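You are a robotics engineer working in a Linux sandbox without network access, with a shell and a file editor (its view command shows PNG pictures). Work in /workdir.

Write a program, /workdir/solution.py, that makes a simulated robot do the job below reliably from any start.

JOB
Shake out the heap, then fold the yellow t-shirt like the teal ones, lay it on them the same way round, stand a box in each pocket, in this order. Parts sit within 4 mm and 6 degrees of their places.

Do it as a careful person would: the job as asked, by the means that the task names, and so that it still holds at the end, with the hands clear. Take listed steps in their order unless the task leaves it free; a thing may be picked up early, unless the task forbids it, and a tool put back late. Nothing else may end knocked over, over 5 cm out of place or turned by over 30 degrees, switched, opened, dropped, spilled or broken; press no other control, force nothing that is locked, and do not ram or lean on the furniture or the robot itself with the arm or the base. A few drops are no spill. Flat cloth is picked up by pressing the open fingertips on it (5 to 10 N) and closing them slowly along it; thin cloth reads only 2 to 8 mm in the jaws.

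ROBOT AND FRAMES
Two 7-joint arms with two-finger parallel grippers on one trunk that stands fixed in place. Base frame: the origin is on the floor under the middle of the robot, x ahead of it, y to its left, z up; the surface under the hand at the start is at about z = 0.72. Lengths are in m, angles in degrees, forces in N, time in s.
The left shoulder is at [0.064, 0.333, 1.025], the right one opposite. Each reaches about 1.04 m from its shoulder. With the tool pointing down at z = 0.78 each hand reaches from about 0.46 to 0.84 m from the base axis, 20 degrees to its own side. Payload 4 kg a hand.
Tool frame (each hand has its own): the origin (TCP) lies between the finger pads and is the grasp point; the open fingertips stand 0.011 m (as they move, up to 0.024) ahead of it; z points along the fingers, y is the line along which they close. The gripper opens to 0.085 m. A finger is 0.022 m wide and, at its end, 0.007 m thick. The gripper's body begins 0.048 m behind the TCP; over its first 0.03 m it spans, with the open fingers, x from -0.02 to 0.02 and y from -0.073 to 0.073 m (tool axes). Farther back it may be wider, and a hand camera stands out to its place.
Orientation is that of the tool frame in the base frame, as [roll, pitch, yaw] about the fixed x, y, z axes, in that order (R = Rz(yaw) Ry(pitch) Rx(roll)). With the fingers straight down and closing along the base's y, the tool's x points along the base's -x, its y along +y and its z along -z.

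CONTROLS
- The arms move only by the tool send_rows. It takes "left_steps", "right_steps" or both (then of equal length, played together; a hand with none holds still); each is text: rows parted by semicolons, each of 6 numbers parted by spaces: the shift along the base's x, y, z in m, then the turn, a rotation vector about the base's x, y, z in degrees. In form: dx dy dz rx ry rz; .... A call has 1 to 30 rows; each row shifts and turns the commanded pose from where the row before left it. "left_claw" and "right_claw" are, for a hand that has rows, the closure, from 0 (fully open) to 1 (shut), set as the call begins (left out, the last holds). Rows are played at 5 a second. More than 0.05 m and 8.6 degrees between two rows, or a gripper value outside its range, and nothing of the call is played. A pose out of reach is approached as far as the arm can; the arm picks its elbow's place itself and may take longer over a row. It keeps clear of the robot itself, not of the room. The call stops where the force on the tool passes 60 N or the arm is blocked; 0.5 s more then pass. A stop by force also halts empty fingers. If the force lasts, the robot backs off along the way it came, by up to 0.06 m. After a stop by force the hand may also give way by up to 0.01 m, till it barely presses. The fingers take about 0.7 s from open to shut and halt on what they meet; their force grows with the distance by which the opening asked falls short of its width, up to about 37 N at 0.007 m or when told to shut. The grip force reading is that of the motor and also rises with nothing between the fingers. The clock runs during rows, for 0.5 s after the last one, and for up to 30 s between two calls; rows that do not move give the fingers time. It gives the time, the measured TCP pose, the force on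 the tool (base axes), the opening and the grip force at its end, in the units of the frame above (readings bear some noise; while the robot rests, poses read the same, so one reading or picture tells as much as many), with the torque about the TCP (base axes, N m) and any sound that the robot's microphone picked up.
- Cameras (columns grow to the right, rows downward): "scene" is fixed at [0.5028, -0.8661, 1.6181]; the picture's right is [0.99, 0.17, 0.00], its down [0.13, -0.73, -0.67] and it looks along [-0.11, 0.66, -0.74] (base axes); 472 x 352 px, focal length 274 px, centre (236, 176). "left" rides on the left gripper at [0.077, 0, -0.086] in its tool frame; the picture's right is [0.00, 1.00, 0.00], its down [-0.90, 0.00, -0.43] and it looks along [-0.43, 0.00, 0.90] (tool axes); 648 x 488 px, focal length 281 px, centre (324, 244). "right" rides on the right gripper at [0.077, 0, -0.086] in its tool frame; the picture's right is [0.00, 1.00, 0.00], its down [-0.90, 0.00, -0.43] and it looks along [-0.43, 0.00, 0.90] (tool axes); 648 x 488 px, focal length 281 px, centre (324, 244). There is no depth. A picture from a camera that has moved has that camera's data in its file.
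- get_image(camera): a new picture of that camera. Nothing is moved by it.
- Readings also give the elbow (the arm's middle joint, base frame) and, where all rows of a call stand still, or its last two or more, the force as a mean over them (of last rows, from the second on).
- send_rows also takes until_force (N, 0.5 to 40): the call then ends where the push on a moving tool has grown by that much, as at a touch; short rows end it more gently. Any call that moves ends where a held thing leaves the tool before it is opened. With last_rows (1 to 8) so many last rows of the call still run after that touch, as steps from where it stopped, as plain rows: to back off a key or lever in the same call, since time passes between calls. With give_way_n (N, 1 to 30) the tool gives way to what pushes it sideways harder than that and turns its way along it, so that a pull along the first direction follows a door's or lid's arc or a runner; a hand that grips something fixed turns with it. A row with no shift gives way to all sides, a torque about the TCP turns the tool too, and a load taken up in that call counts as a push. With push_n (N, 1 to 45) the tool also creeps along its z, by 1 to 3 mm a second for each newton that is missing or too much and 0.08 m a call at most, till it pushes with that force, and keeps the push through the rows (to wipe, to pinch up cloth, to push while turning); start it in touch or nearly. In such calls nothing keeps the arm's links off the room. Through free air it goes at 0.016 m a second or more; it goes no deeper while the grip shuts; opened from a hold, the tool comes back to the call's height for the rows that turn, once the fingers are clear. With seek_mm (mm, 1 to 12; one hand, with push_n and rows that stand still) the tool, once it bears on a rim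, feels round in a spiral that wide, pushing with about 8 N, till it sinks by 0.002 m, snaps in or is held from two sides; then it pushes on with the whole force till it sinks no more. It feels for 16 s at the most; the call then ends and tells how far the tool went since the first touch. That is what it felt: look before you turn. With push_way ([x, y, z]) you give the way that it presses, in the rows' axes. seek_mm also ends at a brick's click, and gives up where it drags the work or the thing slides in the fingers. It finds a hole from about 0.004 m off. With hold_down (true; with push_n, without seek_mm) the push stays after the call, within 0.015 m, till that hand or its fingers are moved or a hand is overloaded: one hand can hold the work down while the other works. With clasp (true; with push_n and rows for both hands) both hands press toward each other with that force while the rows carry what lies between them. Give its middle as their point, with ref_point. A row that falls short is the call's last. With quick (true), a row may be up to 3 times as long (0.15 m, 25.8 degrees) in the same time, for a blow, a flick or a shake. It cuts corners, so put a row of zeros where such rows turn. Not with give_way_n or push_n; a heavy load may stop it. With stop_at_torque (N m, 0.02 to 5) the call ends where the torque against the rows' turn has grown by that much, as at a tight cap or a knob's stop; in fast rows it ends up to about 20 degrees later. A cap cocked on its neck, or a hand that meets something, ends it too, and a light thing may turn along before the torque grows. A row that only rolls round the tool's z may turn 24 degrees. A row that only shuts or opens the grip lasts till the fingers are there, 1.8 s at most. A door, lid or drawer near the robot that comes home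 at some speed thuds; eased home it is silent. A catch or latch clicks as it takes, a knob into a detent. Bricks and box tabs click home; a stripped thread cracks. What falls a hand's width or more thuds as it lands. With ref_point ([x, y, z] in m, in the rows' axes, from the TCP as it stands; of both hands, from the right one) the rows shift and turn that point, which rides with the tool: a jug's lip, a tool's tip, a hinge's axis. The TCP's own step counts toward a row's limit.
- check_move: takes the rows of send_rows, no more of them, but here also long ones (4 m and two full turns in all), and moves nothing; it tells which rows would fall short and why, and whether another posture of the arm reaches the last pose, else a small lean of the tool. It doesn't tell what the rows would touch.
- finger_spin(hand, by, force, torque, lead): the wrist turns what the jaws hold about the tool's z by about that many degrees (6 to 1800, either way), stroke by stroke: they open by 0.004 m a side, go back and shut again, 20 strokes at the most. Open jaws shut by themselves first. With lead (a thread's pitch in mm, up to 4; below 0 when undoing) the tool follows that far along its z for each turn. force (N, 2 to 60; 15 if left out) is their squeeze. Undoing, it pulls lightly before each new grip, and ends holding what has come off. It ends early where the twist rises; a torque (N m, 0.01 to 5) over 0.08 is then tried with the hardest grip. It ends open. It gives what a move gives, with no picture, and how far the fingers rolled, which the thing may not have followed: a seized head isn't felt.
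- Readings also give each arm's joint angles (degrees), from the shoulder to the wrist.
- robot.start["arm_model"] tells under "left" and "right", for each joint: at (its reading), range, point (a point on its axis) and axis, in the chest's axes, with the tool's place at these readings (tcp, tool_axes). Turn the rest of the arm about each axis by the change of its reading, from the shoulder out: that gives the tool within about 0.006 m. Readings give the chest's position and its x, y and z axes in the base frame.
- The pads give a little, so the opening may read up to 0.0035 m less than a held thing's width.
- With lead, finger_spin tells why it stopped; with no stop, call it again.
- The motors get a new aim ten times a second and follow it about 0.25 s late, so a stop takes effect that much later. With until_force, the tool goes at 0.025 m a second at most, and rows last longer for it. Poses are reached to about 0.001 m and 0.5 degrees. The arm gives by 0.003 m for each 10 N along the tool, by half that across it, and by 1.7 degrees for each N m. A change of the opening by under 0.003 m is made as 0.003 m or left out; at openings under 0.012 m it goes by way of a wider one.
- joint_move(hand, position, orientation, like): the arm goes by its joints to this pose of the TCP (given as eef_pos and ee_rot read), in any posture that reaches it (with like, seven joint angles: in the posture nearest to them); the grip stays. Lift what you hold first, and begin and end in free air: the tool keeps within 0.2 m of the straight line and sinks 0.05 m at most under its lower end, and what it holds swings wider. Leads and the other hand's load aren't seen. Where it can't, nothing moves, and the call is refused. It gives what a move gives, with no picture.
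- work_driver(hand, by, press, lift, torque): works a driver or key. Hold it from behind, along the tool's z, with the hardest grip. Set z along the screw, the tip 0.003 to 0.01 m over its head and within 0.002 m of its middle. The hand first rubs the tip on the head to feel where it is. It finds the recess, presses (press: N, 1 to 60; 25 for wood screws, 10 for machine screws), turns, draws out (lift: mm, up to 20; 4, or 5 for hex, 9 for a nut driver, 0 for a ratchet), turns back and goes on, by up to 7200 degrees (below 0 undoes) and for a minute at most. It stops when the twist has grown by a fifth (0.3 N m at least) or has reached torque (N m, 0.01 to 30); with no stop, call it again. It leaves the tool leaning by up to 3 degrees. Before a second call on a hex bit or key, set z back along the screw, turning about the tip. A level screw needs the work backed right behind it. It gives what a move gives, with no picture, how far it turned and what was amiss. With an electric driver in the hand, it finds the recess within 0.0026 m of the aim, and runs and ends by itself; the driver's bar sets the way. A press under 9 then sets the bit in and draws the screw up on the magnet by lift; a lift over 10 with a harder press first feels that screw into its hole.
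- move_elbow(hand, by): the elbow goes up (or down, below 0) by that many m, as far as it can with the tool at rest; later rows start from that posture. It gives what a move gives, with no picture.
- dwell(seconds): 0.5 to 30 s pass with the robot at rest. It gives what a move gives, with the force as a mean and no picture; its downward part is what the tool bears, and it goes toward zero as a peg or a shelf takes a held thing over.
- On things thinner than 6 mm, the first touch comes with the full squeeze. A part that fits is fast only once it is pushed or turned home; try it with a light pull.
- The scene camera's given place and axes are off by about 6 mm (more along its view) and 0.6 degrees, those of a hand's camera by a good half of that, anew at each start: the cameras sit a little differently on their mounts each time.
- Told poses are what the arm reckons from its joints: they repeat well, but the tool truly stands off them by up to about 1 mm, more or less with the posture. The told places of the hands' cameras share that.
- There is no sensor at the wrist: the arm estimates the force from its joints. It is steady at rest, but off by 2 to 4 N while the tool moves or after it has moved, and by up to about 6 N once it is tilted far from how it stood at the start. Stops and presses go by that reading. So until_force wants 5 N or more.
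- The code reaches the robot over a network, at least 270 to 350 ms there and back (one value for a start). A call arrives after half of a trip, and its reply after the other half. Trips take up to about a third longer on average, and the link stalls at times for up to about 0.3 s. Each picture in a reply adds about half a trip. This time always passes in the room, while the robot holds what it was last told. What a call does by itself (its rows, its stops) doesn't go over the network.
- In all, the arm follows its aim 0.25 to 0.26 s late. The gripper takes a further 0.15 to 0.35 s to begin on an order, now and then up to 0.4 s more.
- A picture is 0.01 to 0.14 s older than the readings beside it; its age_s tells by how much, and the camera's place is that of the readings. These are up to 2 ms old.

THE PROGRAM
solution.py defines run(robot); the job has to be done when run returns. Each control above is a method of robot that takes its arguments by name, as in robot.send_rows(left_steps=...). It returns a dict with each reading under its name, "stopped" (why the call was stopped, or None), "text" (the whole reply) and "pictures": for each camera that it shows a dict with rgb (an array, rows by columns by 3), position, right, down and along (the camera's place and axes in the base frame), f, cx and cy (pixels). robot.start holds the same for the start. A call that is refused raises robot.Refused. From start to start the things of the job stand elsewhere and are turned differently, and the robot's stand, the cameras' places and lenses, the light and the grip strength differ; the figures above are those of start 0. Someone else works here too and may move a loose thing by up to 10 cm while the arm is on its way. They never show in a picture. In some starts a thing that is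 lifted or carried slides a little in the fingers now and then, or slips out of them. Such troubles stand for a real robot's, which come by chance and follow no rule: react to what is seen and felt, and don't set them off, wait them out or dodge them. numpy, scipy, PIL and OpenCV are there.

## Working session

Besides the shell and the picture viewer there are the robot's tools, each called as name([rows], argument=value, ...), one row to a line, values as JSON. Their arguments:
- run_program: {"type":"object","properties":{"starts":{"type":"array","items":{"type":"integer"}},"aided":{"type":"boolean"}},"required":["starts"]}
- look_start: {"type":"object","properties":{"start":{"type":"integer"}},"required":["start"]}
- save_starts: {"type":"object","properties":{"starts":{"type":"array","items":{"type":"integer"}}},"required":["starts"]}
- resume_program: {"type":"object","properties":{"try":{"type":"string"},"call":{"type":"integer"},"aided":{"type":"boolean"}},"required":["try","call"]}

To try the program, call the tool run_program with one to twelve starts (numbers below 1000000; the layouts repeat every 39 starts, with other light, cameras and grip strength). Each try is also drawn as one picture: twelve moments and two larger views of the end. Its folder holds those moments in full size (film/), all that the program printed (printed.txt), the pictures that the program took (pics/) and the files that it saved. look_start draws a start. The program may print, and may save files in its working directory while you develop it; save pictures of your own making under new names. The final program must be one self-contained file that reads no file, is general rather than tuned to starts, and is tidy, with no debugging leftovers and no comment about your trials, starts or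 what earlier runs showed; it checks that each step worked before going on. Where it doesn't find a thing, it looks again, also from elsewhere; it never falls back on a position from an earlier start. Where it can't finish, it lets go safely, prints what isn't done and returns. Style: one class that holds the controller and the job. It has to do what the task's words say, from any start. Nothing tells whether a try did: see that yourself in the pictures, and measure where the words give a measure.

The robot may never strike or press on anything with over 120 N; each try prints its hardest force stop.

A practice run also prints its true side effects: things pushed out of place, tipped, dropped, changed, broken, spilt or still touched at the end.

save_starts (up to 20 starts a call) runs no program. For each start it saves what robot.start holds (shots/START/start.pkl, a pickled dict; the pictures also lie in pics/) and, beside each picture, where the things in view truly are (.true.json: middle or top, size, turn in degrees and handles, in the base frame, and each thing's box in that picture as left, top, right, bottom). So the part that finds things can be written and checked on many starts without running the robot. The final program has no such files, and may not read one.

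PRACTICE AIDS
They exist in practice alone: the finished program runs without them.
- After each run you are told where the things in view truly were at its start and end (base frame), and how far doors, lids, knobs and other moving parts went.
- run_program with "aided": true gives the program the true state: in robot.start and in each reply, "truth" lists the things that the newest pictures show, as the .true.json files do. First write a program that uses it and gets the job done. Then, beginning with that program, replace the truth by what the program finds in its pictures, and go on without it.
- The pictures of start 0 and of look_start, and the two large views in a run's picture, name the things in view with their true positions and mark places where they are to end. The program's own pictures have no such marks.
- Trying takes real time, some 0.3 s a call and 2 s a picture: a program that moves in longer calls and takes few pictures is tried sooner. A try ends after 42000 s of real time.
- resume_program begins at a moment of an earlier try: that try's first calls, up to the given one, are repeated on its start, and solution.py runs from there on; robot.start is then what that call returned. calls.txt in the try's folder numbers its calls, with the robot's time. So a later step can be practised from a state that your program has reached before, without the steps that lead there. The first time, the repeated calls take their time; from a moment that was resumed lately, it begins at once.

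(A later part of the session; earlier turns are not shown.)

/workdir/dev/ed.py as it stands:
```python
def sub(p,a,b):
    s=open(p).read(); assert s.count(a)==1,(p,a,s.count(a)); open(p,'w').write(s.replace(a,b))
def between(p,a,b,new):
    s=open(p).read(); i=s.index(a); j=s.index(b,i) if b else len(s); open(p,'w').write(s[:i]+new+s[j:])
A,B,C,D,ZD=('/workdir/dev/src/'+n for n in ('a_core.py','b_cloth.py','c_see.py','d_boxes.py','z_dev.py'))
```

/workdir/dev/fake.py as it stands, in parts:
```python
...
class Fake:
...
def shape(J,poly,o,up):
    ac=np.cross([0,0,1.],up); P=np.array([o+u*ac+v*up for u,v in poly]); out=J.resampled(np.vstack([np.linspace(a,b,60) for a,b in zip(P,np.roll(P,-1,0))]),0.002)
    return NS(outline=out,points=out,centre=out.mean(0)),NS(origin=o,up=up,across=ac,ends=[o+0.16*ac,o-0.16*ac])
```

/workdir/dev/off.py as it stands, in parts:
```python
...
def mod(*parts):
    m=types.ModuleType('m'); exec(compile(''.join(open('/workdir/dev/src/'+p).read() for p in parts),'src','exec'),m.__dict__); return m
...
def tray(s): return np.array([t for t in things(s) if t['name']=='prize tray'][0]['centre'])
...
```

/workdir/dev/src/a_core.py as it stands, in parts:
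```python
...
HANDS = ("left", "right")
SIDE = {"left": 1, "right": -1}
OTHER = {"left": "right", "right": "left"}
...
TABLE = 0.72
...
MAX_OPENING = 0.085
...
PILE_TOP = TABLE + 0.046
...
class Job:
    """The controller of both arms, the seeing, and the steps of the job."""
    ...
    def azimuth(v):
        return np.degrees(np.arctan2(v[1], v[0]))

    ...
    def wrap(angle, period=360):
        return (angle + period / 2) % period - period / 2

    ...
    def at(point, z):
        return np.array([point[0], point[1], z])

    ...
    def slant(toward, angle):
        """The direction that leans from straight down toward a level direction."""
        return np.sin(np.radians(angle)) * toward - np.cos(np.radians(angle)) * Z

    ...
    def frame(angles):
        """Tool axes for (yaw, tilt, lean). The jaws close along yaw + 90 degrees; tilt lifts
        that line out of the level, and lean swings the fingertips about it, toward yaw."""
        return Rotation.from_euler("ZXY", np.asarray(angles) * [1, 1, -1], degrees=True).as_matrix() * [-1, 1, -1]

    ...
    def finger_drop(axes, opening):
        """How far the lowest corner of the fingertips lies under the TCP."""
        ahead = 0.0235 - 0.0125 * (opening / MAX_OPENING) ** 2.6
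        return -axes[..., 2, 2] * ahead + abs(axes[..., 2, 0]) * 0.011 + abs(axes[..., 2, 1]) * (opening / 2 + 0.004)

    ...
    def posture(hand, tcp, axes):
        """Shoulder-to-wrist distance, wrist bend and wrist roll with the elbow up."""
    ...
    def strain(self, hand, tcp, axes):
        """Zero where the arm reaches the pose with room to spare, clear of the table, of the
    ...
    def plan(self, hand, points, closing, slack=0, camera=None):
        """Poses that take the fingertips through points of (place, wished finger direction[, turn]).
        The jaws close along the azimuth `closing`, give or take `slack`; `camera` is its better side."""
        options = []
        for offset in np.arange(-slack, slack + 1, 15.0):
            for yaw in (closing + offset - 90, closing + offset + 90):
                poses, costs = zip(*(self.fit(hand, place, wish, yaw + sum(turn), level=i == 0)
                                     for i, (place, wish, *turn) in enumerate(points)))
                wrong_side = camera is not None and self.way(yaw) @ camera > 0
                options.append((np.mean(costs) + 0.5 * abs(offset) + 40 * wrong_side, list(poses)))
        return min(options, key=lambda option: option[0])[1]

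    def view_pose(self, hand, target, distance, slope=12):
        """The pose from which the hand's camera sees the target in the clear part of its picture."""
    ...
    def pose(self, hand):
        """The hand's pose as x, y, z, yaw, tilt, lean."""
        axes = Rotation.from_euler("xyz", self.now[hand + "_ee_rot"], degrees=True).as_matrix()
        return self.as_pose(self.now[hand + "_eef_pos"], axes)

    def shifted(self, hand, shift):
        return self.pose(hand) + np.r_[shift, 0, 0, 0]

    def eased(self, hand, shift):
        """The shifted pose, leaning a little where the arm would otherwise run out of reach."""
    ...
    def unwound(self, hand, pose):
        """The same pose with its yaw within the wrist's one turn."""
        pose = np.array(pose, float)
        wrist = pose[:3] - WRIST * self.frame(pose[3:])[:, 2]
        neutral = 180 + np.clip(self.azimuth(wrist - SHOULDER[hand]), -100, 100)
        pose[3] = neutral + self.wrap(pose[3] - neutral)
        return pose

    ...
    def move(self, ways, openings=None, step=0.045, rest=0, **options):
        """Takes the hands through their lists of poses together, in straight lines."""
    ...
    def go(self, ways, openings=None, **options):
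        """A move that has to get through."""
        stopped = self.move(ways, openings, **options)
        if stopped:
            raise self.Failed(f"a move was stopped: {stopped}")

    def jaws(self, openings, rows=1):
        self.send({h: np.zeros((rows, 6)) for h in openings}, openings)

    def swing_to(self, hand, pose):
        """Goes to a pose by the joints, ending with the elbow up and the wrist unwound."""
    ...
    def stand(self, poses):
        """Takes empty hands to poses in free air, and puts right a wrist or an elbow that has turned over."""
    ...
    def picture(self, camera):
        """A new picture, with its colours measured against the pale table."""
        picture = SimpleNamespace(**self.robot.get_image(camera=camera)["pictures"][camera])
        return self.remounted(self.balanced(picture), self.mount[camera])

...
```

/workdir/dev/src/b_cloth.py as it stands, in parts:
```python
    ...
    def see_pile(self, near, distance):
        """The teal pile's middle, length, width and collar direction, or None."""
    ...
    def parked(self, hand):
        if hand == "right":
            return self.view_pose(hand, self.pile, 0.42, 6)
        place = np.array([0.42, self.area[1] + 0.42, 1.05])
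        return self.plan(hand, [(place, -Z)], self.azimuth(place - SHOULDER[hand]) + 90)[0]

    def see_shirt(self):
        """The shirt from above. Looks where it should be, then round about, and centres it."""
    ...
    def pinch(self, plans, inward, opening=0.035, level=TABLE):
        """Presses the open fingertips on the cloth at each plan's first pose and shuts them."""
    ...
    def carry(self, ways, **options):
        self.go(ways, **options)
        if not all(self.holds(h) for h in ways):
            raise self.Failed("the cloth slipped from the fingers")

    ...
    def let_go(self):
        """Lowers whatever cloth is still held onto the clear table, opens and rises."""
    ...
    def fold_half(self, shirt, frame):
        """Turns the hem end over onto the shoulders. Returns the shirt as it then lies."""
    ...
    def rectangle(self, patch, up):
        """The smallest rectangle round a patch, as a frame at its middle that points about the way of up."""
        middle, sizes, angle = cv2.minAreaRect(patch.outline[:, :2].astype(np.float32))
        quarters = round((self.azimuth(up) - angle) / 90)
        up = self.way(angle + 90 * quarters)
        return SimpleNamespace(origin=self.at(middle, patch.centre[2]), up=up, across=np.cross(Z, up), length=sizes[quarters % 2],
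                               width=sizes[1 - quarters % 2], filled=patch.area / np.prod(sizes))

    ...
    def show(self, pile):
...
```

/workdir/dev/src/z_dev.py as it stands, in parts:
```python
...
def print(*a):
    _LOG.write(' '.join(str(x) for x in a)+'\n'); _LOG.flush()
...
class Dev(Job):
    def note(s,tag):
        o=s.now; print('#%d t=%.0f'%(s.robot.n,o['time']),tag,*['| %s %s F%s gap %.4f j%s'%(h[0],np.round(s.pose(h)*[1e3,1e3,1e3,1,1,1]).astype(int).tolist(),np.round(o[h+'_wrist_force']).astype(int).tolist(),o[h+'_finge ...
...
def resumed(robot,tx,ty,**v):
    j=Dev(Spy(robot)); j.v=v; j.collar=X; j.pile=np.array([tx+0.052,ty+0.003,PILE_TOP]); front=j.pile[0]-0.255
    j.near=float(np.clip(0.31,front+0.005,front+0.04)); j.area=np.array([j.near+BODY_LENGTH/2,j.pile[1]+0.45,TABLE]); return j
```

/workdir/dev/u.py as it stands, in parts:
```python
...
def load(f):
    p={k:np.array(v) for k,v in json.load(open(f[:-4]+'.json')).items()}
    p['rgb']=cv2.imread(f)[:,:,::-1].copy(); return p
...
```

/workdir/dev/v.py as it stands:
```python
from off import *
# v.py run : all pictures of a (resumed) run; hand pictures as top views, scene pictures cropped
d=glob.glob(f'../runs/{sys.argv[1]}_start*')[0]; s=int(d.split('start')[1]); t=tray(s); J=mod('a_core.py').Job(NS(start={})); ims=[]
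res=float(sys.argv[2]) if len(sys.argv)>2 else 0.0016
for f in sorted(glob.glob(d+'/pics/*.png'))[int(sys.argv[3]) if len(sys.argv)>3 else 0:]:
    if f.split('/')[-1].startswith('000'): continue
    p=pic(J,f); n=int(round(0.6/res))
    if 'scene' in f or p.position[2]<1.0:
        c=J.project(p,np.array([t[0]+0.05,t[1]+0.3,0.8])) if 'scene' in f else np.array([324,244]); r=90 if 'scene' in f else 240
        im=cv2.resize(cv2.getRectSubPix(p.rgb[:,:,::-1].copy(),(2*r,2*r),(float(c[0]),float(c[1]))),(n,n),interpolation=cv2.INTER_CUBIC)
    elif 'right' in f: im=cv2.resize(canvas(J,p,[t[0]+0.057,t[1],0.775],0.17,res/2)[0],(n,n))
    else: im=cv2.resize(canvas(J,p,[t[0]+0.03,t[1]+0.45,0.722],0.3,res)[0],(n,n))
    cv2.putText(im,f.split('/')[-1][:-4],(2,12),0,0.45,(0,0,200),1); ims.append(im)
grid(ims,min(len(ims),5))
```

View /workdir/dev/a.png

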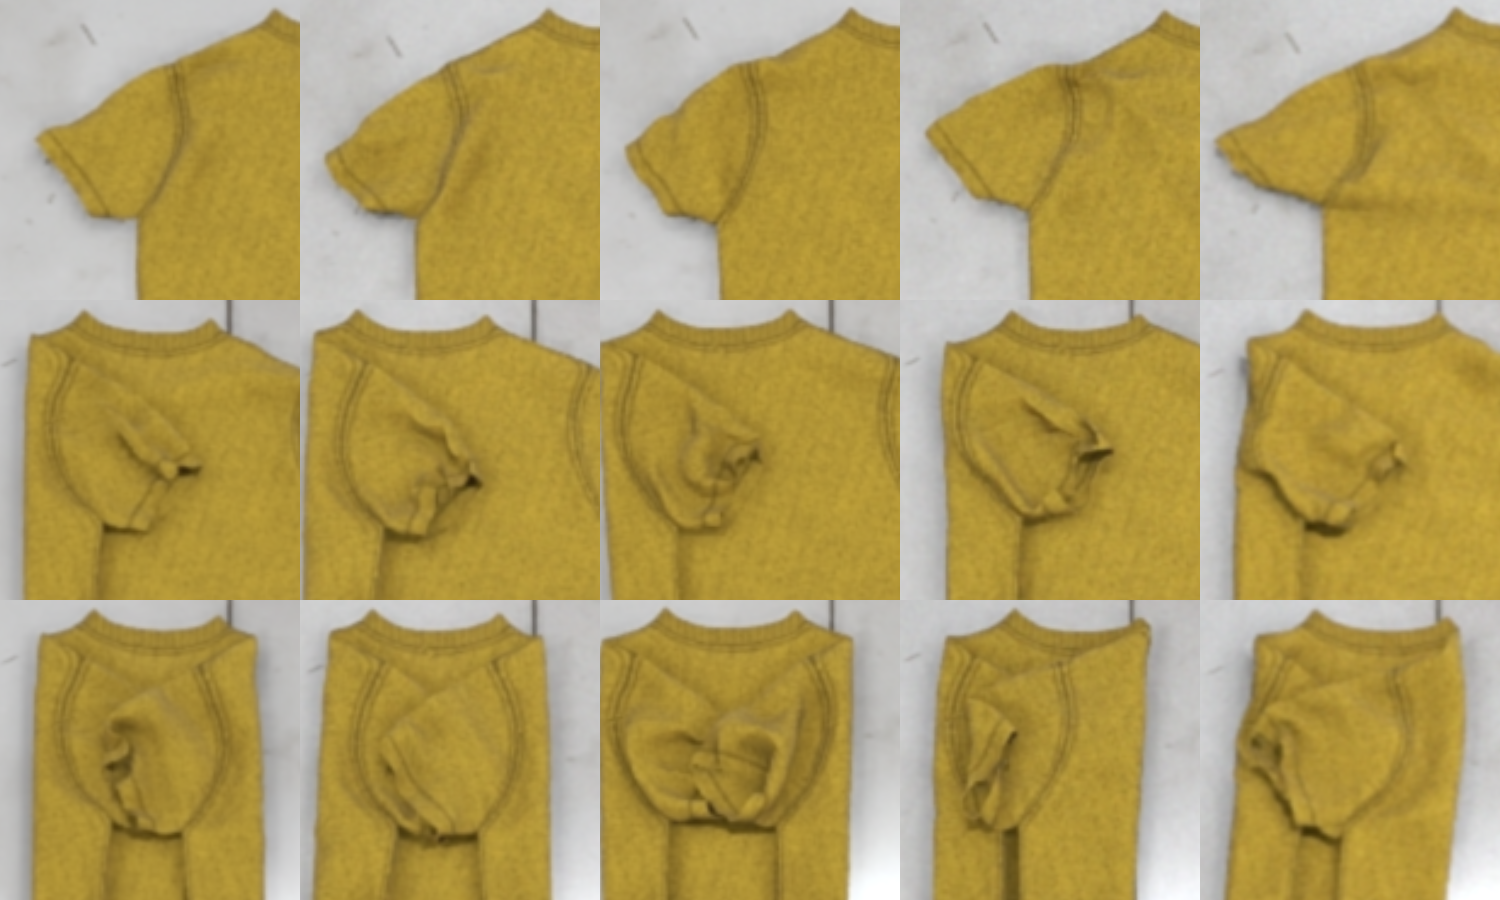

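```bash
cd /workdir/dev; cp -r src src_019; grep -h -E "press|pinched|laid| u\+ " ../runs/019_start{7,21,14}/log.txt | cut -c1-210 | tail -48 | grep -v "^#[123][0-9] " | head -40; cat fake.py; for s in 7 21 14; do sed -n '55,58p;78,81p' ../runs/019_start$s/calls.txt | cut -c1-80; done
```

```text
#58 t=176 press | l [323, 161, 748, -90, 0, 12] F[1, 0, 2] gap 0.0400 j[-18, -12, -100, 1] | r [319, 17, 747, 90, 0, 12] F[0, -1, 0] gap 0.0403 j[-2, -30, -108, 13]
#60 t=179 pinched | l [323, 161, 758, -90, 0, 12] F[1, 0, -1] gap 0.0055 j[-18, -12, -100, 3] | r [318, 16, 759, 90, 0, 12] F[-1, -1, 0] gap 0.0052 j[-1, -30, -109, 15]
#65 t=191 v 0.194 0.409 u+ [102, 103, 105, 103, 102] u- [96, 100, 104, 106, 102]
#69 t=202 press | r [524, 87, 746, 89, 0, 0] F[-2, -1, 5] gap 0.0455 j[16, -17, -123, 56]
#71 t=206 pinched | r [523, 86, 756, 89, 0, 0] F[-1, -1, -1] gap 0.0049 j[16, -16, -123, 58]
#74 t=221 laid | r [443, -376, 797, -90, 24, 0] F[0, 0, 2] gap 0.0043 j[-1, 17, 83, -14]
#9 t=28 press | l [790, 243, 746, -175, 0, -6] F[-3, 0, 3] gap 0.0356 j[-32, 34, -23, 70]
#40 t=117 press | l [635, 102, 746, -180, 0, 0] F[-1, 1, 6] gap 0.0352 j[-31, 32, -41, 59] | r [362, 31, 745, 179, 0, 0] F[1, -2, 2] gap 0.0356 j[-14, 18, -66, 34]
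#42 t=125 pinched | l [634, 103, 756, 180, 0, 0] F[-1, -1, -2] gap 0.0040 j[-32, 33, -41, 61] | r [362, 31, 757, 180, 0, 0] F[1, -3, -1] gap 0.0028 j[-14, 18, -66, 36]
#48 t=141 v -0.007 0.422 u+ [96, 99, 101, 99, 97, 97, 95, 94, 93] u- [149, 149, 150, 150, 150, 190, 223, 236, 162]
#49 t=147 press | l [361, -247, 745, -180, 0, 0] F[-2, 1, 3] gap 0.0352 j[-27, 28, -76, 63] | r [643, -334, 746, 180, 0, 3] F[0, -1, 2] gap 0.0356 j[-12, 13, -8, 55]
#51 t=150 pinched | l [361, -246, 755, 180, 0, 0] F[-2, 2, 0] gap 0.0028 j[-27, 27, -76, 64] | r [642, -334, 756, 180, 0, 3] F[0, -2, 0] gap 0.0020 j[-13, 13, -8, 56]
#56 t=162 v -0.008 0.421 u+ [96, 97, 97, 93, 89, 87, 85, 83, 81] u- [93, 96, 98, 98, 98, 96, 96, 96, 94]
#57 t=168 press | l [346, -28, 748, -90, 0, 12] F[0, 0, 5] gap 0.0404 j[-19, 17, -151, 16] | r [338, -194, 747, 90, 0, 12] F[2, -1, 4] gap 0.0400 j[-16, -27, -78, 4]
#59 t=172 pinched | l [345, -29, 759, -90, 0, 12] F[0, 2, -1] gap 0.0040 j[-19, 16, -151, 18] | r [338, -195, 758, 90, 0, 12] F[1, -3, -1] gap 0.0040 j[-15, -27, -78, 6]
#64 t=184 v 0.198 0.410 u+ [91, 91, 89, 89, 87] u- [97, 98, 98, 98, 93]
#68 t=194 press | r [545, -114, 749, 89, 0, 0] F[-1, -2, 8] gap 0.0368 j[14, -16, -103, 42]
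#70 t=202 pinched | r [544, -116, 758, 89, 0, 0] F[1, -2, 0] gap 0.0060 j[14, -16, -103, 44]
#73 t=216 laid | r [426, -579, 797, -89, 30, 0] F[2, -4, 4] gap 0.0036 j[-36, 8, 134, -5]
#9 t=29 press | l [835, 575, 747, -168, 0, -21] F[1, 0, -1] gap 0.0355 j[-3, 1, 7, 50]
#42 t=128 press | l [542, 345, 744, -89, 0, 0] F[2, -1, 0] gap 0.0352 j[-12, 16, -103, 35] | r [550, -94, 745, 91, 0, 0] F[0, -1, 4] gap 0.0347 j[10, -12, -106, 43]
#44 t=134 pinched | l [543, 345, 756, -89, 0, 0] F[1, -1, -2] gap 0.0045 j[-13, 15, -102, 37] | r [549, -94, 755, 91, 0, 0] F[0, -1, 1] gap 0.0061 j[11, -12, -106, 44]
#55 t=167 press | l [598, 237, 747, -90, 0, 0] F[0, 1, 6] gap 0.0355 j[-13, 15, -111, 45] | r [598, 16, 749, 90, 0, 0] F[1, -3, 6] gap 0.0352 j[17, -18, -112, 60]
#57 t=175 pinched | l [598, 237, 758, -90, 0, 0] F[1, 0, -2] gap 0.0035 j[-13, 14, -110, 46] | r [596, 14, 756, 90, 0, 0] F[1, 0, -2] gap 0.0035 j[17, -18, -112, 60]
#62 t=184 v -0.002 0.423 u+ [157, 159, 157, 159, 159, 160, 224, 239, 168] u- [154, 156, 156, 154, 156, 157, 225, 239, 156]
#63 t=190 press | l [691, 341, 745, 180, 0, 0] F[-1, 0, 4] gap 0.0352 j[-17, 17, -9, 58] | r [403, 262, 746, 180, 0, 0] F[0, 0, 5] gap 0.0347 j[-9, 9, -64, 68]
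#65 t=193 pinched | l [690, 340, 755, 180, 0, 0] F[2, 0, 0] gap 0.0029 j[-17, 17, -9, 58] | r [402, 262, 755, 180, 0, 0] F[1, -1, 1] gap 0.0029 j[-9, 8, -64, 69]
#71 t=206 v -0.006 0.423 u+ [101, 101, 101, 101, 99, 99, 99, 100, 99] u- [146, 148, 148, 147, 148, 156, 225, 231, 151]
#72 t=211 press | l [402, -14, 745, -180, 0, -1] F[-1, 0, 1] gap 0.0352 j[-7, 10, -54, 35] | r [680, -105, 746, 180, 0, 3] F[-1, -1, 4] gap 0.0352 j[-22, 21, -29, 70]
#74 t=218 pinched | l [402, -14, 756, 180, 0, 0] F[1, 0, -1] gap 0.0035 j[-8, 9, -53, 37] | r [679, -105, 756, 180, 0, 3] F[2, -2, -1] gap 0.0032 j[-22, 20, -29, 71]
#80 t=236 v -0.008 0.422 u+ [97, 97, 97, 95, 93, 93, 93, 92, 91] u- [80, 82, 86, 87, 88, 88, 87, 85, 81]
#81 t=242 press | l [386, 202, 746, -90, 0, 12] F[1, 2, 2] gap 0.0403 j[-14, -16, -85, 10] | r [381, 52, 748, 90, 0, 12] F[0, -1, 6] gap 0.0403 j[3, -27, -110, 23]
#83 t=246 pinched | l [386, 203, 757, -90, 0, 12] F[1, 0, 0] gap 0.0048 j[-14, -17, -85, 12] | r [379, 51, 759, 90, 0, 12] F[0, -2, 0] gap 0.0048 j[3, -27, -111, 24]
#88 t=257 v 0.199 0.415 u+ [97, 95, 94, 94, 95] u- [92, 94, 96, 91, 91]
#92 t=268 press | r [594, 120, 749, 91, -1, 0] F[0, -4, 8] gap 0.0456 j[21, -21, -122, 72]
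#94 t=272 pinched | r [592, 118, 756, 91, 0, 0] F[1, 0, -2] gap 0.0035 j[21, -20, -122, 73]
#97 t=285 laid | r [669, -75, 1029, 178, -16, 8] F[1, 0, 0] gap 0.0035 j[63, -82, -24, 117]
from off import *
import pickle
from scipy.spatial.transform import Rotation as Rot
class Fake:
    class Refused(Exception): pass
    def __init__(s,n): s.start={k:v for k,v in pickle.load(open(f'/workdir/shots/{n}/start.pkl','rb')).items() if k!='pictures'}; s.o=dict(s.start); s.o['stopped']=None; s.bad=[]; s.rows=0; s.tag=''
    def joint_move(s,hand,position,orientation,like):
        s.o[hand+'_eef_pos']=position; s.o[hand+'_ee_rot']=orientation; return dict(s.o)
    def get_image(s,camera): return {'pictures':{camera:None}}
    def send_rows(s,**a):
        for h in('left','right'):
            if h+'_steps' not in a: continue
            R=Rot.from_euler('xyz',s.o[h+'_ee_rot'],degrees=True); p=np.array(s.o[h+'_eef_pos']); rows=np.array([[float(v) for v in r.split()] for r in a[h+'_steps'].split(';')])
            assert len(rows)<=30
            if 'until_force' in a: rows=rows[:2]
            for r in rows:
                k=3 if a.get('quick') else 1
                assert np.linalg.norm(r[:3])<=0.05*k and np.linalg.norm(r[3:])<=8.6*k,r
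                p=p+r[:3]; R=Rot.from_rotvec(r[3:],degrees=True)*R
                d,b,ro=s.J.posture(h,p,R.as_matrix())
                if d>0.728 or d<0.245 or b>118 or abs(ro)>172: s.bad.append((s.tag,h,np.round(p,2).tolist(),round(float(d),3),int(b),int(ro)))
            s.o[h+'_eef_pos']=p; s.o[h+'_ee_rot']=R.as_euler('xyz',degrees=True)
            if h+'_claw' in a: s.o[h+'_finger_gap']=max(0.003,0.085*(1-a[h+'_claw']))
        s.rows+=len(rows); s.o['time']=s.rows*0.2
        return dict(s.o)
def shape(J,poly,o,up):
    ac=np.cross([0,0,1.],up); P=np.array([o+u*ac+v*up for u,v in poly]); out=J.resampled(np.vstack([np.linspace(a,b,60) for a,b in zip(P,np.roll(P,-1,0))]),0.002)
    return NS(outline=out,points=out,centre=out.mean(0)),NS(origin=o,up=up,across=ac,ends=[o+0.16*ac,o-0.16*ac])
55 163.5 s send_rows
56 168.8 s joint_move
57 169.1 s get_image
58 175.6 s send_rows
78 229.3 s send_rows
79 229.7 s get_image
80 236.1 s send_rows
81 236.4 s get_image
55 162.2 s send_rows
56 162.5 s get_image
57 168.1 s send_rows
58 169.8 s send_rows
78 225.2 s get_image
79 230.8 s send_rows
80 231.2 s get_image
81 236.6 s send_rows
55 166.9 s send_rows
56 172.7 s send_rows
57 174.6 s send_rows
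58 176.9 s send_rows
78 230.5 s send_rows
79 235.9 s joint_move
80 236.2 s get_image
81 242.0 s send_rows
```

```bash
cd /workdir/dev; cat > e6.py <<'E'
from ed import *
between(B,'    def lay_on_pile(self, shirt, packet):','    def show(self, pile):','''    def turn_round(self, packet):
        """Presses the open fingertips on the folded shirt and turns it on the table, collar toward the robot."""
        turn = self.wrap(self.azimuth(-self.collar) - self.azimuth(packet.up))
        start, end = self.at(packet.origin, TABLE), self.at(self.area + self.v["spin_to"] * X, TABLE)
        options = []
        for way in {turn, turn - 360 * np.sign(turn)}:
            for yaw in range(0, 360, 15):
                poses = [np.r_[start + (end - start) * share, yaw + way * share, 0, 0] for share in np.linspace(0, 1, 7)]
                poses = np.array([self.unwound("left", pose) for pose in poses])
                if abs(np.diff(poses[:, 3])).max() < 90:
                    cost = self.strain("left", poses[:, :3] + 0.02 * Z, self.frame(poses[:, 3:])).sum()
                    options.append((cost + abs(way) + 0.2 * abs(poses[:, 3] - 170).max(), poses))
        poses = min(options, key=lambda option: option[0])[1]
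        poses[:, 2] += self.finger_drop(self.frame(poses[0, 3:]), MAX_OPENING)
        self.go({"left": [poses[0] + np.r_[height * Z, 0, 0, 0] for height in (0.1, 0.045, self.v["spin_z"])]}, {"left": MAX_OPENING})
        self.note(f"spin {self.now['left_wrist_force']}")
        self.go({"left": list(poses[1:] + np.r_[self.v["spin_z"] * Z, 0, 0, 0])})
        self.note(f"spun {self.now['left_wrist_force']}")
        self.go({"left": [self.shifted("left", 0.1 * Z)]})
        shirt = self.see_shirt()
        packet = self.rectangle(shirt, -self.collar)
        self.note(f"packet {packet}")
        return shirt, packet

    def lay_on_pile(self, shirt, packet):
        """Lifts the folded shirt by both ends of its crease and lays it out over the pile from the
        collar end, so that its front comes to lie on top."""
        pile = self.see_pile(self.pile, 0.42)
        self.note(f"pile {pile}")
        opening, inset, low, lean, beyond = self.v["lay"]
        hang = packet.length - inset - opening / 2
        turn = self.wrap(self.azimuth(-pile.up) - self.azimuth(packet.up))
        plans = {}
        for h in HANDS:
            u = SIDE[h] * np.sign(packet.across[1]) * (packet.width / 2 - 0.022)
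            grasp = self.at(packet.origin + u * packet.across + (self.end(shirt, packet, -1, u) + inset) * packet.up, TABLE)
            foot = pile.middle + pile.up * packet.length / 2 + u * np.cross(pile.up, Z)
            splay = -0.15 * SIDE[h] * Y
            line = [(beyond, hang + 0.06, 0), (beyond, hang + 0.01, 0), (beyond - 0.5 * hang, 0.6 * hang, lean / 2),
                    (beyond - 0.85 * hang, 0.25 * hang, lean), (-hang, low, lean)]
            points = [(grasp, splay - Z), (grasp + 0.3 * hang * packet.up + 0.6 * hang * Z, splay - Z),
                      (self.at(grasp + 0.6 * hang * packet.up, PILE_TOP + hang + 0.06), splay - Z)]
            points += [(foot + x * pile.up + z * Z, splay + self.slant(pile.up, angle), turn) for x, z, angle in line]
            plans[h] = self.plan(h, points, self.azimuth(packet.up), slack=15, camera=SIDE[h] * Y)
        self.pinch(plans, dict.fromkeys(HANDS, packet.up), opening=opening, level=TABLE + 0.002)
        self.carry({h: plans[h][1:4] for h in HANDS}, step=0.035, rest=4)
        self.picture("scene")
        self.carry({h: plans[h][4:] for h in HANDS}, step=0.025)
        self.note("laid")
        self.picture("scene")
        self.jaws(dict.fromkeys(HANDS, opening))
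        self.go({h: [self.eased(h, -back * self.frame(self.pose(h)[3:])[:, 2] + rise * Z)
                     for back, rise in ((0.035, 0), (0.05, 0.07))] for h in HANDS}, step=0.025)
        self.stand({"left": self.parked("left")})
        self.show(pile)

''')
E
python3 e6.py; cat > src/x5.py <<'E'
def run(robot):
    t=robot.start['time']; k=min((169.1,7,.46,-.38),(162.5,21,.46,-.58),(236.2,14,.51,-.33),key=lambda q:abs(q[0]-t))
    j=resumed(robot,k[2],k[3],spin_to=0.0,spin_z={7:.005,21:.008,14:.005}[k[1]],lay={7:(.04,.016,.012,35,.02),21:(.04,.016,.012,35,.02),14:(.035,.012,.016,45,.02)}[k[1]])
    try:
        shirt=j.see_shirt(); frame=j.rectangle(shirt,X); frame.origin=frame.origin-frame.length/2*frame.up
        shirt=j.fold_half(shirt,frame); packet=j.rectangle(shirt,frame.up); j.note(f"packet {packet}")
        j.lay_on_pile(*j.turn_round(packet))
    except j.Failed as e: print('FAILED',e); j.let_go()
E
cat > t5.py <<'E'
from fake import *
m=mod('a_core.py','b_cloth.py')
for s in (2,4,7,14,11,24,21,6):
    r=Fake(s); J=m.Job(r); r.J=J; t=tray(s); J.note=lambda *a:0; J.picture=lambda c:0; J.show=lambda p:0
    J.collar=m.X; J.pile=np.array([t[0]+.057,t[1],m.PILE_TOP]); front=J.pile[0]-0.255
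    J.near=float(np.clip(0.31,front+0.005,front+0.04)); J.area=np.array([J.near+.22,J.pile[1]+0.45,.72])
    J.v=dict(spin_to=0,spin_z=.005,lay=(.04,.016,.012,35,.02))
    J.swing_to('left',J.view_pose('left',J.area,.58)); J.swing_to('right',J.parked('right'))
    J.stand=lambda ps:J.move({h:[p] for h,p in ps.items()})
    sh,_=shape(J,[(-.095,-.11),(.095,-.11),(.095,.11),(-.095,.11)],J.area,m.X); sh.area=.04
    J.see_shirt=lambda:(J.stand({'left':J.view_pose('left',J.area,.58)}),sh)[1]
    J.see_pile=lambda *a:NS(middle=J.pile,up=m.X)
    old=J.plan
    def plan(h,*a,**k):
        p=old(h,*a,**k); print(' ',h,*[np.round(q[3:]).astype(int).tolist() for q in p]); return p
    J.plan=plan
    pk=J.rectangle(sh,m.X); pk.origin=pk.origin+.1*m.X; r.tag='spin'; a=J.turn_round(pk); r.tag='lay'; print(s); J.lay_on_pile(*a); print(s,len(r.bad),r.bad[::6][:5])
E
python3 t5.py 2>&1 | grep -v "^  left \[[-0-9, ]*\]$"
```

```text
2
  left [-90, 0, 9] [-90, 0, 9] [-90, 0, 9] [-90, 3, 12] [-90, 0, 9] [-90, 18, 9] [-90, 36, 9] [-90, 36, 9]
  right [-285, 3, 30] [-285, -6, 18] [-285, -3, 24] [-285, 3, 9] [-285, 3, 9] [-285, -15, 12] [-285, -33, 18] [-285, -27, 12]
2 1 [('lay', 'left', [0.4, 0.05, 0.92], 0.327, 10, -174)]
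4
  left [-90, 0, 9] [-90, 0, 9] [-90, 0, 9] [-90, 18, 24] [-90, 18, 18] [-90, 18, 9] [-90, 36, 12] [-90, 36, 9]
  right [-270, 0, 12] [-270, 0, 9] [-270, 0, 9] [-270, -3, 9] [-270, 0, 9] [-270, -18, 9] [-270, -36, 9] [-270, -30, 9]
4 3 [('lay', 'left', [0.55, -0.15, 0.85], 0.541, 25, -174)]
7
  left [-90, 0, 9] [-90, 0, 9] [-90, 0, 9] [-90, 24, 33] [-90, 21, 30] [-90, 21, 12] [-90, 42, 15] [-90, 36, 15]
  right [-270, 0, 9] [-270, 0, 9] [-270, 0, 9] [-270, 0, 9] [-270, 0, 9] [-270, -18, 9] [-270, -36, 9] [-270, -33, 9]
7 2 [('lay', 'left', [0.49, -0.3, 0.85], 0.616, 35, 175)]
14
  left [-90, 0, 9] [-90, 0, 9] [-90, 0, 9] [-90, 24, 33] [-90, 27, 24] [-90, 21, 9] [-90, 42, 12] [-90, 39, 9]
  right [-270, 0, 9] [-270, 0, 9] [-270, 0, 9] [-270, -3, 9] [-270, 0, 9] [-270, -18, 9] [-270, -36, 9] [-270, -36, 9]
14 2 [('lay', 'left', [0.54, -0.25, 0.85], 0.608, 34, 179)]
11
  left [-90, 0, 9] [-90, 0, 9] [-90, 0, 9] [-90, 33, 30] [-90, 30, 27] [-90, 21, 9] [-90, 30, 9] [-90, 39, 9]
  right [-285, 3, 33] [-285, -6, 15] [-285, -6, 18] [-285, -15, 12] [-285, -12, 9] [-285, -15, 12] [-285, -33, 18] [-285, -33, 18]
11 6 [('lay', 'right', [0.67, 0.0, 0.92], 0.728, 98, 90)]
24
  left [-90, 0, 9] [-90, 0, 9] [-90, 0, 9] [-90, 42, 33] [-90, 36, 36] [-90, 30, 18] [-90, 30, 9] [-90, 45, 12]
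  right [-270, 0, 9] [-270, 0, 9] [-270, 0, 9] [-270, -12, 6] [-270, -9, 9] [-270, -18, 9] [-270, -36, 9] [-270, -36, 9]
24 3 [('lay', 'left', [0.55, -0.3, 0.81], 0.644, 38, 175)]
21
  left [-75, -3, 9] [-75, -3, 9] [-75, -3, 9] [-75, 51, 66] [-75, 45, 66] [-75, 21, 51] [-75, 39, 42] [-75, 33, 39]
  right [-270, 0, 9] [-270, 0, 9] [-270, 0, 9] [-270, -9, 3] [-270, -6, 6] [-270, -18, 9] [-270, -36, 9] [-270, -36, 9]
21 74 [('spin', 'left', [0.62, -0.13, 0.83], 0.735, 97, 65), ('lay', 'left', [0.43, -0.49, 0.81], 0.767, 67, -61), ('lay', 'left', [0.42, -0.49, 0.81], 0.958, 104, -28), ('lay', 'left', [0.42, -0.49, 0.81], 1.098, 131, 9), ('lay', 'left', [0.42, -0.49, 0.82], 1.119, 136, 63)]
6
  left [-90, 0, 9] [-90, 0, 9] [-90, 0, 9] [-90, 21, 27] [-90, 15, 27] [-90, 18, 9] [-90, 36, 18] [-90, 30, 24]
  right [-270, 0, 9] [-270, 0, 9] [-270, 0, 9] [-270, 0, 9] [-270, 0, 9] [-270, -18, 9] [-270, -33, 9] [-270, -27, 12]
6 1 [('lay', 'left', [0.45, -0.3, 0.85], 0.6, 34, 177)]
```

```bash
cd /workdir/dev; python3 -c "
import pickle,numpy as np
s=pickle.load(open('../shots/0/start.pkl','rb'))
for h in('left','right'):
    m=s['arm_model'][h]
    J=m['joints'] if 'joints' in m else m
    print(h,type(m),list(m) if isinstance(m,dict) else '')
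    for j in (J if isinstance(J,list) else []): print('  ',j)
"; grep -h '!!' ../runs/019_start14/log.txt | cut -c1-260 | head -8; grep -c "" src/b_cloth.py; grep -n "def " src/b_cloth.py | tail -8
```

```text
left <class 'dict'> ['at', 'range', 'point', 'axis', 'slides', 'tcp', 'tool_axes']
right <class 'dict'> ['at', 'range', 'point', 'axis', 'slides', 'tcp', 'tool_axes']
  #95 !! ['right hand out of reach, approached as far as the arm can']  [-16, 15, 20, 85, -5, 81, 6] [26, 64, 12, 2, -30, 106, -69]
  #96 !! ['right hand out of reach, approached as far as the arm can']  [-16, 15, 20, 85, -5, 81, 6] [16, 64, 48, 2, -69, 115, -32]
  #97 !! ['right hand out of reach, approached as far as the arm can']  [-16, 15, 20, 85, -5, 81, 6] [16, 65, 63, 2, -82, 117, -24]
399
284:    def end(self, shirt, frame, sign, u, band=0.012):
292:    def profile(self, shirt, frame):
297:    def fold_half(self, shirt, frame):
317:    def fold(self, shirt, frame):
328:    def rectangle(self, patch, up):
336:    def turn_round(self, packet):
360:    def lay_on_pile(self, shirt, packet):
392:    def show(self, pile):
```

```bash
cd /workdir/dev; python3 -c "
import pickle,numpy as np
s=pickle.load(open('../shots/0/start.pkl','rb'))
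for h in('left','right'):
    m=s['arm_model'][h]
    for k in m: print(h,k,np.round(np.array(m[k],float),3).tolist())
"; grep -h -E '#(89|9[0-8]) ' ../runs/019_start14/log.txt | cut -c1-230
```

```text
left at [53.11, 25.77, 4.8, 77.17, -2.14, 77.15, 131.7]
left range [[-175.0, 175.0], [-126.0, 126.0], [-175.0, 175.0], [2.0, 145.0], [-175.0, 175.0], [-117.0, 117.0], [-175.0, 175.0]]
left point [[0.06, 0.33, -0.128], [0.064, 0.333, 0.0], [0.124, 0.264, 0.19], [0.174, 0.186, 0.379], [0.305, 0.031, 0.332], [0.373, -0.047, 0.308], [0.373, -0.047, 0.141]]
left axis [[0.0, 0.0, -1.0], [0.8, 0.6, 0.0], [0.261, -0.348, 0.9], [0.752, 0.658, 0.036], [0.648, -0.728, -0.222], [0.747, 0.665, -0.0], [-0.0, 0.0, -1.0]]
left slides [0.0, 0.0, 0.0, 0.0, 0.0, 0.0, 0.0]
left tcp [0.373, -0.047, -0.001]
left tool_axes [[-1.0, 0.0, 0.0], [0.0, 1.0, 0.0], [-0.0, 0.0, -1.0]]
right at [-2.54, 32.82, 35.06, 76.61, -18.69, 76.26, -142.37]
right range [[-175.0, 175.0], [-126.0, 126.0], [-175.0, 175.0], [2.0, 145.0], [-175.0, 175.0], [-117.0, 117.0], [-175.0, 175.0]]
right point [[0.06, -0.33, -0.128], [0.06, -0.335, 0.0], [0.173, -0.347, 0.177], [0.291, -0.347, 0.352], [0.454, -0.465, 0.3], [0.536, -0.528, 0.275], [0.536, -0.528, 0.108]]
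right axis [[0.0, 0.0, 1.0], [0.044, 0.999, 0.0], [-0.541, 0.024, -0.84], [0.519, 0.796, -0.311], [-0.769, 0.594, 0.237], [0.611, 0.792, 0.0], [-0.0, 0.0, 1.0]]
right slides [0.0, 0.0, 0.0, 0.0, 0.0, 0.0, 0.0]
right tcp [0.536, -0.528, -0.034]
right tool_axes [[-1.0, 0.0, -0.0], [0.0, 1.0, -0.0], [0.0, -0.0, -1.0]]
  #90 pic right open 0.26 top 0.763 mid [0.67, 0.114, 0.733] size [0.163 0.204] neck [0.774, 0.108, 0.722]
#90 t=259 pile namespace(middle=array([ 0.56794697, -0.32764542,  0.766     ]), up=array([0.99996509, 0.00835611, 0.        ]), length=0.21217434108257294, width=0.17408254742622375)
#92 t=268 press | r [594, 120, 749, 91, -1, 0] F[0, -4, 8] gap 0.0456 j[21, -21, -122, 72]
#94 t=272 pinched | r [592, 118, 756, 91, 0, 0] F[1, 0, -2] gap 0.0035 j[21, -20, -122, 73]
  #95 !! ['right hand out of reach, approached as far as the arm can']  [-16, 15, 20, 85, -5, 81, 6] [26, 64, 12, 2, -30, 106, -69]
  #96 !! ['right hand out of reach, approached as far as the arm can']  [-16, 15, 20, 85, -5, 81, 6] [16, 64, 48, 2, -69, 115, -32]
  #97 !! ['right hand out of reach, approached as far as the arm can']  [-16, 15, 20, 85, -5, 81, 6] [16, 65, 63, 2, -82, 117, -24]
#97 t=285 laid | r [669, -75, 1029, 178, -16, 8] F[1, 0, 0] gap 0.0035 j[63, -82, -24, 117]
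  #98 pic scene open 0.1 top 1.027 mid [0.667, -0.077, 0.899] size [0.091 0.126] neck [0.632, -0.045, 0.794]
```

```bash
cd /workdir/dev; cat > e7.py <<'E'
from ed import *
sub(A,'''                wrong_side = camera is not None and self.way(yaw) @ camera > 0
                options.append((np.mean(costs) + 0.5 * abs(offset) + 40 * wrong_side, list(poses)))
''','''                wrong_side = camera is not None and self.way(yaw) @ camera > 0
                between = np.linspace(poses[:-1] or poses, poses[1:] or poses, 6)
                strain = self.strain(hand, between[..., :3], self.frame(between[..., 3:].reshape(-1, 3)).reshape(6, -1, 3, 3))
                options.append((np.mean(costs) + 2 * strain.max() + 0.5 * abs(offset) + 100 * wrong_side, list(poses)))
''')
sub(B,"plans[h] = self.plan(h, points, self.azimuth(packet.up), slack=15, camera=SIDE[h] * Y)","plans[h] = self.plan(h, points, self.azimuth(packet.up) - 30 * SIDE[h], slack=15, camera=SIDE[h] * Y)")
sub(B,"splay = -0.15 * SIDE[h] * Y","splay = -0.1 * SIDE[h] * Y")
E
python3 e7.py; python3 t5.py 2>&1 | grep -v "^  left \[[-0-9, ]*\]$"
```

```text
2
  left [-105, 0, 6] [-105, 0, 6] [-105, 0, 6] [-105, 6, 9] [-105, 3, 6] [-105, 18, 0] [-105, 36, -3] [-105, 36, -3]
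  right [-240, -21, 12] [-240, -18, 6] [-240, -21, 9] [-240, -6, 6] [-240, -6, 6] [-240, -18, -3] [-240, -33, -12] [-240, -30, -12]
2 2 [('lay', 'left', [0.5, -0.0, 0.85], 0.421, 20, 174)]
4
  left [-135, 3, 3] [-135, 3, 3] [-135, 3, 3] [-135, 27, -6] [-135, 24, -3] [-135, 18, -9] [-135, 30, -18] [-135, 27, -18]
  right [-255, 0, 18] [-255, 0, 6] [-255, -3, 6] [-255, -3, 6] [-255, 0, 6] [-255, -18, 0] [-255, -36, -3] [-255, -30, -3]
4 0 []
7
  left [-120, 3, 6] [-120, 3, 6] [-120, 3, 6] [-120, 36, 15] [-120, 33, 15] [-120, 24, 0] [-120, 33, -12] [-120, 30, -12]
  right [-240, -3, 6] [-240, -3, 6] [-240, -3, 6] [-240, -6, 6] [-240, -6, 6] [-240, -18, -3] [-240, -33, -12] [-240, -30, -9]
7 0 []
14
  left [-120, 3, 6] [-120, 3, 6] [-120, 3, 6] [-120, 39, 6] [-120, 36, 6] [-120, 21, 0] [-120, 33, -12] [-120, 30, -12]
  right [-240, -3, 6] [-240, -3, 6] [-240, -3, 6] [-240, -6, 3] [-240, -6, 6] [-240, -18, -3] [-240, -33, -12] [-240, -33, -12]
14 0 []
11
  left [-120, 3, 6] [-120, 3, 6] [-120, 3, 6] [-120, 42, 6] [-120, 39, 6] [-120, 24, -3] [-120, 33, -12] [-120, 33, -12]
  right [-255, -15, 27] [-255, -12, 9] [-255, -15, 9] [-255, -18, 0] [-255, -15, 3] [-255, -18, 0] [-255, -36, -3] [-255, -36, -3]
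11 0 []
24
  left [-120, 3, 6] [-120, 3, 6] [-120, 3, 6] [-120, 51, 6] [-120, 48, 9] [-120, 33, 3] [-120, 33, -12] [-120, 33, -12]
  right [-240, -3, 6] [-240, -3, 6] [-240, -3, 6] [-240, -12, -3] [-240, -9, 0] [-240, -18, -3] [-240, -33, -12] [-240, -33, -12]
24 0 []
21
  left [-105, 0, 6] [-105, 0, 6] [-105, 0, 6] [-105, 60, 45] [-105, 60, 42] [-105, 48, 30] [-105, 45, 24] [-105, 36, 24]
  right [-240, -3, 6] [-240, -3, 6] [-240, -3, 6] [-240, -9, -3] [-240, -6, 0] [-240, -18, -3] [-240, -33, -12] [-240, -33, -12]
21 3 [('spin', 'left', [0.62, -0.13, 0.83], 0.735, 97, 65)]
6
  left [-120, 3, 6] [-120, 3, 6] [-120, 3, 6] [-120, 30, 15] [-120, 27, 15] [-120, 21, -3] [-120, 33, -12] [-120, 27, -6]
  right [-240, -3, 6] [-240, -3, 6] [-240, -3, 6] [-240, -6, 6] [-240, -6, 6] [-240, -18, -3] [-240, -33, -9] [-240, -30, -3]
6 0 []
```

```bash
cd /workdir/dev; cat > e8.py <<'E'
from ed import *
between(B,'    def turn_round(self, packet):','        shirt = self.see_shirt()\n        packet = self.rectangle(shirt, -self.collar)','''    def turn_round(self, packet):
        """Presses the open fingertips on the folded shirt and turns it on the table, collar toward the robot."""
        turn = self.wrap(self.azimuth(-self.collar) - self.azimuth(packet.up))
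        start = self.at(packet.origin, TABLE)
        end = np.array([self.near + 0.16, np.clip(0, self.pile[1] + 0.33, self.area[1]), TABLE])
        hand = "left" if start[1] > 0 else "right"
        options = []
        for way in (turn, turn - 360 * np.sign(turn)):
            for yaw in range(0, 360, 15):
                poses = [np.r_[start + (end - start) * share, yaw + way * share, 0, 0] for share in np.linspace(0, 1, 7)]
                poses = np.array([self.unwound(hand, pose) for pose in poses])
                roll = self.posture(hand, poses[:, :3], self.frame(poses[:, 3:]))[2]
                options.append((abs(way) + abs(roll).max() + 999 * (abs(np.diff(poses[:, 3])).max() > 90), poses))
        poses = min(options, key=lambda option: option[0])[1]
        poses[:, 2] += self.finger_drop(self.frame(poses[0, 3:]), MAX_OPENING)
        self.stand({OTHER[hand]: self.parked(OTHER[hand]), hand: poses[0] + np.r_[0.1 * Z, 0, 0, 0]})
        self.go({hand: [poses[0] + np.r_[height * Z, 0, 0, 0] for height in (0.03, self.v["spin_z"])]}, step=0.02)
        self.note(f"spin {self.now[hand + '_wrist_force']}")
        self.go({hand: list(poses[1:] + np.r_[self.v["spin_z"] * Z, 0, 0, 0])})
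        self.note(f"spun {self.now[hand + '_wrist_force']}")
        self.go({hand: [self.eased(hand, 0.12 * Z)]})
''')
E
python3 e8.py; python3 t5.py 2>&1 | grep -v "^  "; sed -i 's/spin_z={7:.005,21:.008,14:.005}/spin_z={7:.004,21:.008,14:.006}/' src/x5.py; ./mk.sh a_core.py b_cloth.py c_see.py d_boxes.py z_dev.py x5.py
```

```text
2
2 2 [('lay', 'left', [0.5, -0.0, 0.85], 0.421, 20, 174)]
4
4 0 []
7
7 0 []
14
14 0 []
11
11 0 []
24
24 0 []
21
21 0 []
6
6 0 []
```

resume_program(try="019_start7", call=57, aided=true)

```text
start 7: the program ran to its end; ended at 256 s after 33 calls; force stops 0; side effects: none; picture: runs/020_start7/film.png
truly, at the start (base frame, m): yellow t-shirt middle [0.708, 0.423, 0.752], its own corners (two of the hem, then the upper outer ends) [[0.705, 0.343, 0.721], [0.704, 0.416, 0.721], [0.811, 0.463, 0.721], [0.626, 0.375, 0.721]], the middle of its top edge [0.739, 0.504, 0.725], 20% lying open; wafer cube box middle [0.27, -0.57, 0.756], turned -13.0 degrees; wafer cube box middle [0.358, -0.609, 0.757], turned 75.0 degrees; wafer cube box middle [0.536, -0.608, 0.757], turned 72.0 degrees; wafer cube box middle [0.44, -0.68, 0.737], turned -170.0 degrees; wafer cube box middle [0.635, -0.583, 0.755], turned 21.0 degrees; cubes board middle [0.45, -0.575, 0.723], turned -90.0 degrees; folded teal t-shirt middle [0.517, -0.378, 0.755], turned -90.0 degrees; folded teal t-shirt middle [0.52, -0.382, 0.734], turned -90.0 degrees; prize tray middle [0.46, -0.38, 0.733], turned -90.0 degrees; strawberry wafer multipack middle [0.801, -0.606, 0.977], turned 87.0 degrees; pandan wafer multipack middle [0.801, -0.609, 0.889], turned 87.0 degrees; left full carton flap middle [0.534, -0.905, 1.122], turned to 243.0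 degrees (shut 0.0, open 190.0); near empty carton flap middle [0.779, -0.285, 1.004], turned to 212.0 degrees (shut 0.0, open 190.0); strawberry wafer multipack middle [0.867, -0.608, 0.977], turned 87.0 degrees; strawberry wafer multipack middle [0.867, -0.615, 0.889], turned 87.0 degrees
truly, at the end (base frame, m): yellow t-shirt middle [0.512, -0.373, 0.781], its own corners (two of the hem, then the upper outer ends) [[0.595, -0.329, 0.776], [0.572, -0.434, 0.777], [0.537, -0.363, 0.792], [0.523, -0.385, 0.77]], the middle of its top edge [0.637, -0.367, 0.754], 28% lying open; wafer cube box middle [0.27, -0.57, 0.756], turned -13.0 degrees; wafer cube box middle [0.358, -0.609, 0.757], turned 75.0 degrees; wafer cube box middle [0.536, -0.608, 0.757], turned 72.0 degrees; wafer cube box middle [0.44, -0.68, 0.737], turned -170.0 degrees; wafer cube box middle [0.635, -0.583, 0.755], turned 21.0 degrees; folded teal t-shirt middle [0.517, -0.378, 0.755], turned -90.0 degrees; barcode reader middle [0.34, 0.44, 0.742], turned -30.0 degrees; prize tray middle [0.46, -0.38, 0.733], turned -90.0 degrees; orange wafer pack middle [0.352, 0.638, 0.752], turned 3.0 degrees; folded teal t-shirt middle [0.52, -0.382, 0.734], turned -90.0 degrees; strawberry wafer pack middle [0.52, 0.585, 0.731], turned -86.0 degrees; chocolate wafer pack middle [0.35, 0.64, 0.731], turned -2.0 degrees; near empty carton flap middle [0.779, -0.285, 1.004], turned to 212.0 degrees (shut 0.0, open 190.0); cubes board middle [0.45, -0.575, 0.723], turned -90.0 degrees; sponge middle [0.65, 0.64, 0.736], turned -20.0 degrees
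truly, parts that move: left full carton flap turns from 0 (shut) to 190 (open) degrees: 243 at the start, 243 to 243 on the way, 243 at the end; near empty carton flap turns from 0 (shut) to 190 (open) degrees: 212 at the start, 212 to 212 on the way, 212 at the end; barcode reader clear key slides from 0 (shut) to 2 (open) mm: -0 at the start, -0 to -0 on the way, -0 at the end; barcode reader power key slides from 0 (shut) to 2 (open) mm: -0 at the start, -0 to -0 on the way, -0 at the end; cardboard liner flap turns from 0 (shut) to 93 (open) degrees: 93 at the start, 93 to 93 on the way, 93 at the end
```

```bash
cd /workdir/dev; cut -c1-250 ../runs/020_start7/log.txt; python3 v.py 020 0.002
```

```text
  #2 pic left open 0.55 top 0.759 mid [0.534, 0.087, 0.728] size [0.197 0.409] neck [0.729, 0.083, 0.722]
#3 t=177 press | l [324, 161, 747, -91, 0, 12] F[-1, 0, 6] gap 0.0400 j[-18, -11, -100, 1] | r [320, 21, 747, 90, 0, 12] F[-1, 0, 4] gap 0.0403 j[-3, -29, -110, 13]
#5 t=180 pinched | l [323, 162, 757, -91, 0, 12] F[-1, -1, 0] gap 0.0055 j[-18, -11, -100, 4] | r [320, 20, 758, 90, 0, 12] F[-2, -2, -1] gap 0.0052 j[-1, -29, -110, 16]
  #10 pic left open 0.29 top 0.755 mid [0.608, 0.085, 0.732] size [0.198 0.199] neck [0.714, 0.076, 0.722]
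#10 t=192 v 0.203 0.417 u+ [97, 99, 99, 98, 96] u- [99, 102, 104, 106, 103]
#10 t=192 packet namespace(origin=array([0.61540872, 0.08606472, 0.723     ]), up=array([ 0.9999914 , -0.00414733,  0.        ]), across=array([ 0.00414733,  0.9999914 , -0.        ]), length=0.2131044864654541, width=0.20594698190689087, filled=np.f
#12 t=198 spin [0.7, -0.4, 4.8]
#13 t=204 spun [3.1, 0.2, 8.1]
  #16 pic left open 0.29 top 0.756 mid [0.466, 0.001, 0.731] size [0.197 0.179] neck [0.361, 0.005, 0.722]
#16 t=210 packet namespace(origin=array([0.4568218 , 0.00322966, 0.723     ]), up=array([-0.99972205, -0.02357574,  0.        ]), across=array([ 0.02357574, -0.99972205,  0.        ]), length=0.21615010499954224, width=0.20552316308021545, filled=np.
  #18 pic right open 0.29 top 0.756 mid [0.466, 0.001, 0.731] size [0.197 0.179] neck [0.361, 0.005, 0.722]
#18 t=212 pile namespace(middle=array([ 0.51761377, -0.377     ,  0.766     ]), up=array([1., 0., 0.]), length=0.21922749280929565, width=0.18000000715255737)
#19 t=217 press | l [540, 88, 749, -119, 3, 6] F[1, 0, 2] gap 0.0400 j[-32, 29, -107, 42] | r [552, -76, 751, 121, -3, 6] F[-2, -1, 7] gap 0.0409 j[5, -16, -71, 42]
#21 t=221 pinched | l [540, 88, 760, -119, 3, 6] F[1, -3, 0] gap 0.0075 j[-32, 28, -106, 43] | r [551, -76, 760, 121, -3, 6] F[-2, 1, 0] gap 0.0067 j[5, -15, -70, 43]
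  #23 pic scene open 0.11 top 1.027 mid [0.634, -0.377, 0.932] size [0.064 0.179] neck [0.662, -0.364, 0.805]
#24 t=232 laid | l [435, -295, 804, -120, 31, -12] F[0, -4, 2] gap 0.0072 j[-12, 51, -163, 54] | r [433, -460, 802, 120, -33, -9] F[1, 1, 2] gap 0.0067 j[-56, -36, 18, -20]
  #25 pic scene open 0.28 top 0.81 mid [0.511, -0.374, 0.78] size [0.146 0.195] neck [0.637, -0.369, 0.756] [[0.64, -0.426, 0.751], [0.627, -0.281, 0.757], [0.433, -0.298, 0.772], [0.45, -0.48, 0.791]]
  #30 pic right open 0.28 top 0.81 mid [0.512, -0.373, 0.781] size [0.16  0.202] neck [0.637, -0.367, 0.754] [[0.623, -0.446, 0.765], [0.633, -0.286, 0.758], [0.431, -0.284, 0.793], [0.443, -0.477, 0.795]]
#30 t=244 on pile [ 9. -0. 15.] turn 1 0.223 0.208 0.88
  #32 pic left open 0.28 top 0.81 mid [0.512, -0.373, 0.781] size [0.16  0.202] neck [0.637, -0.367, 0.754] [[0.623, -0.446, 0.765], [0.633, -0.286, 0.758], [0.431, -0.284, 0.793], [0.443, -0.477, 0.795]]
```

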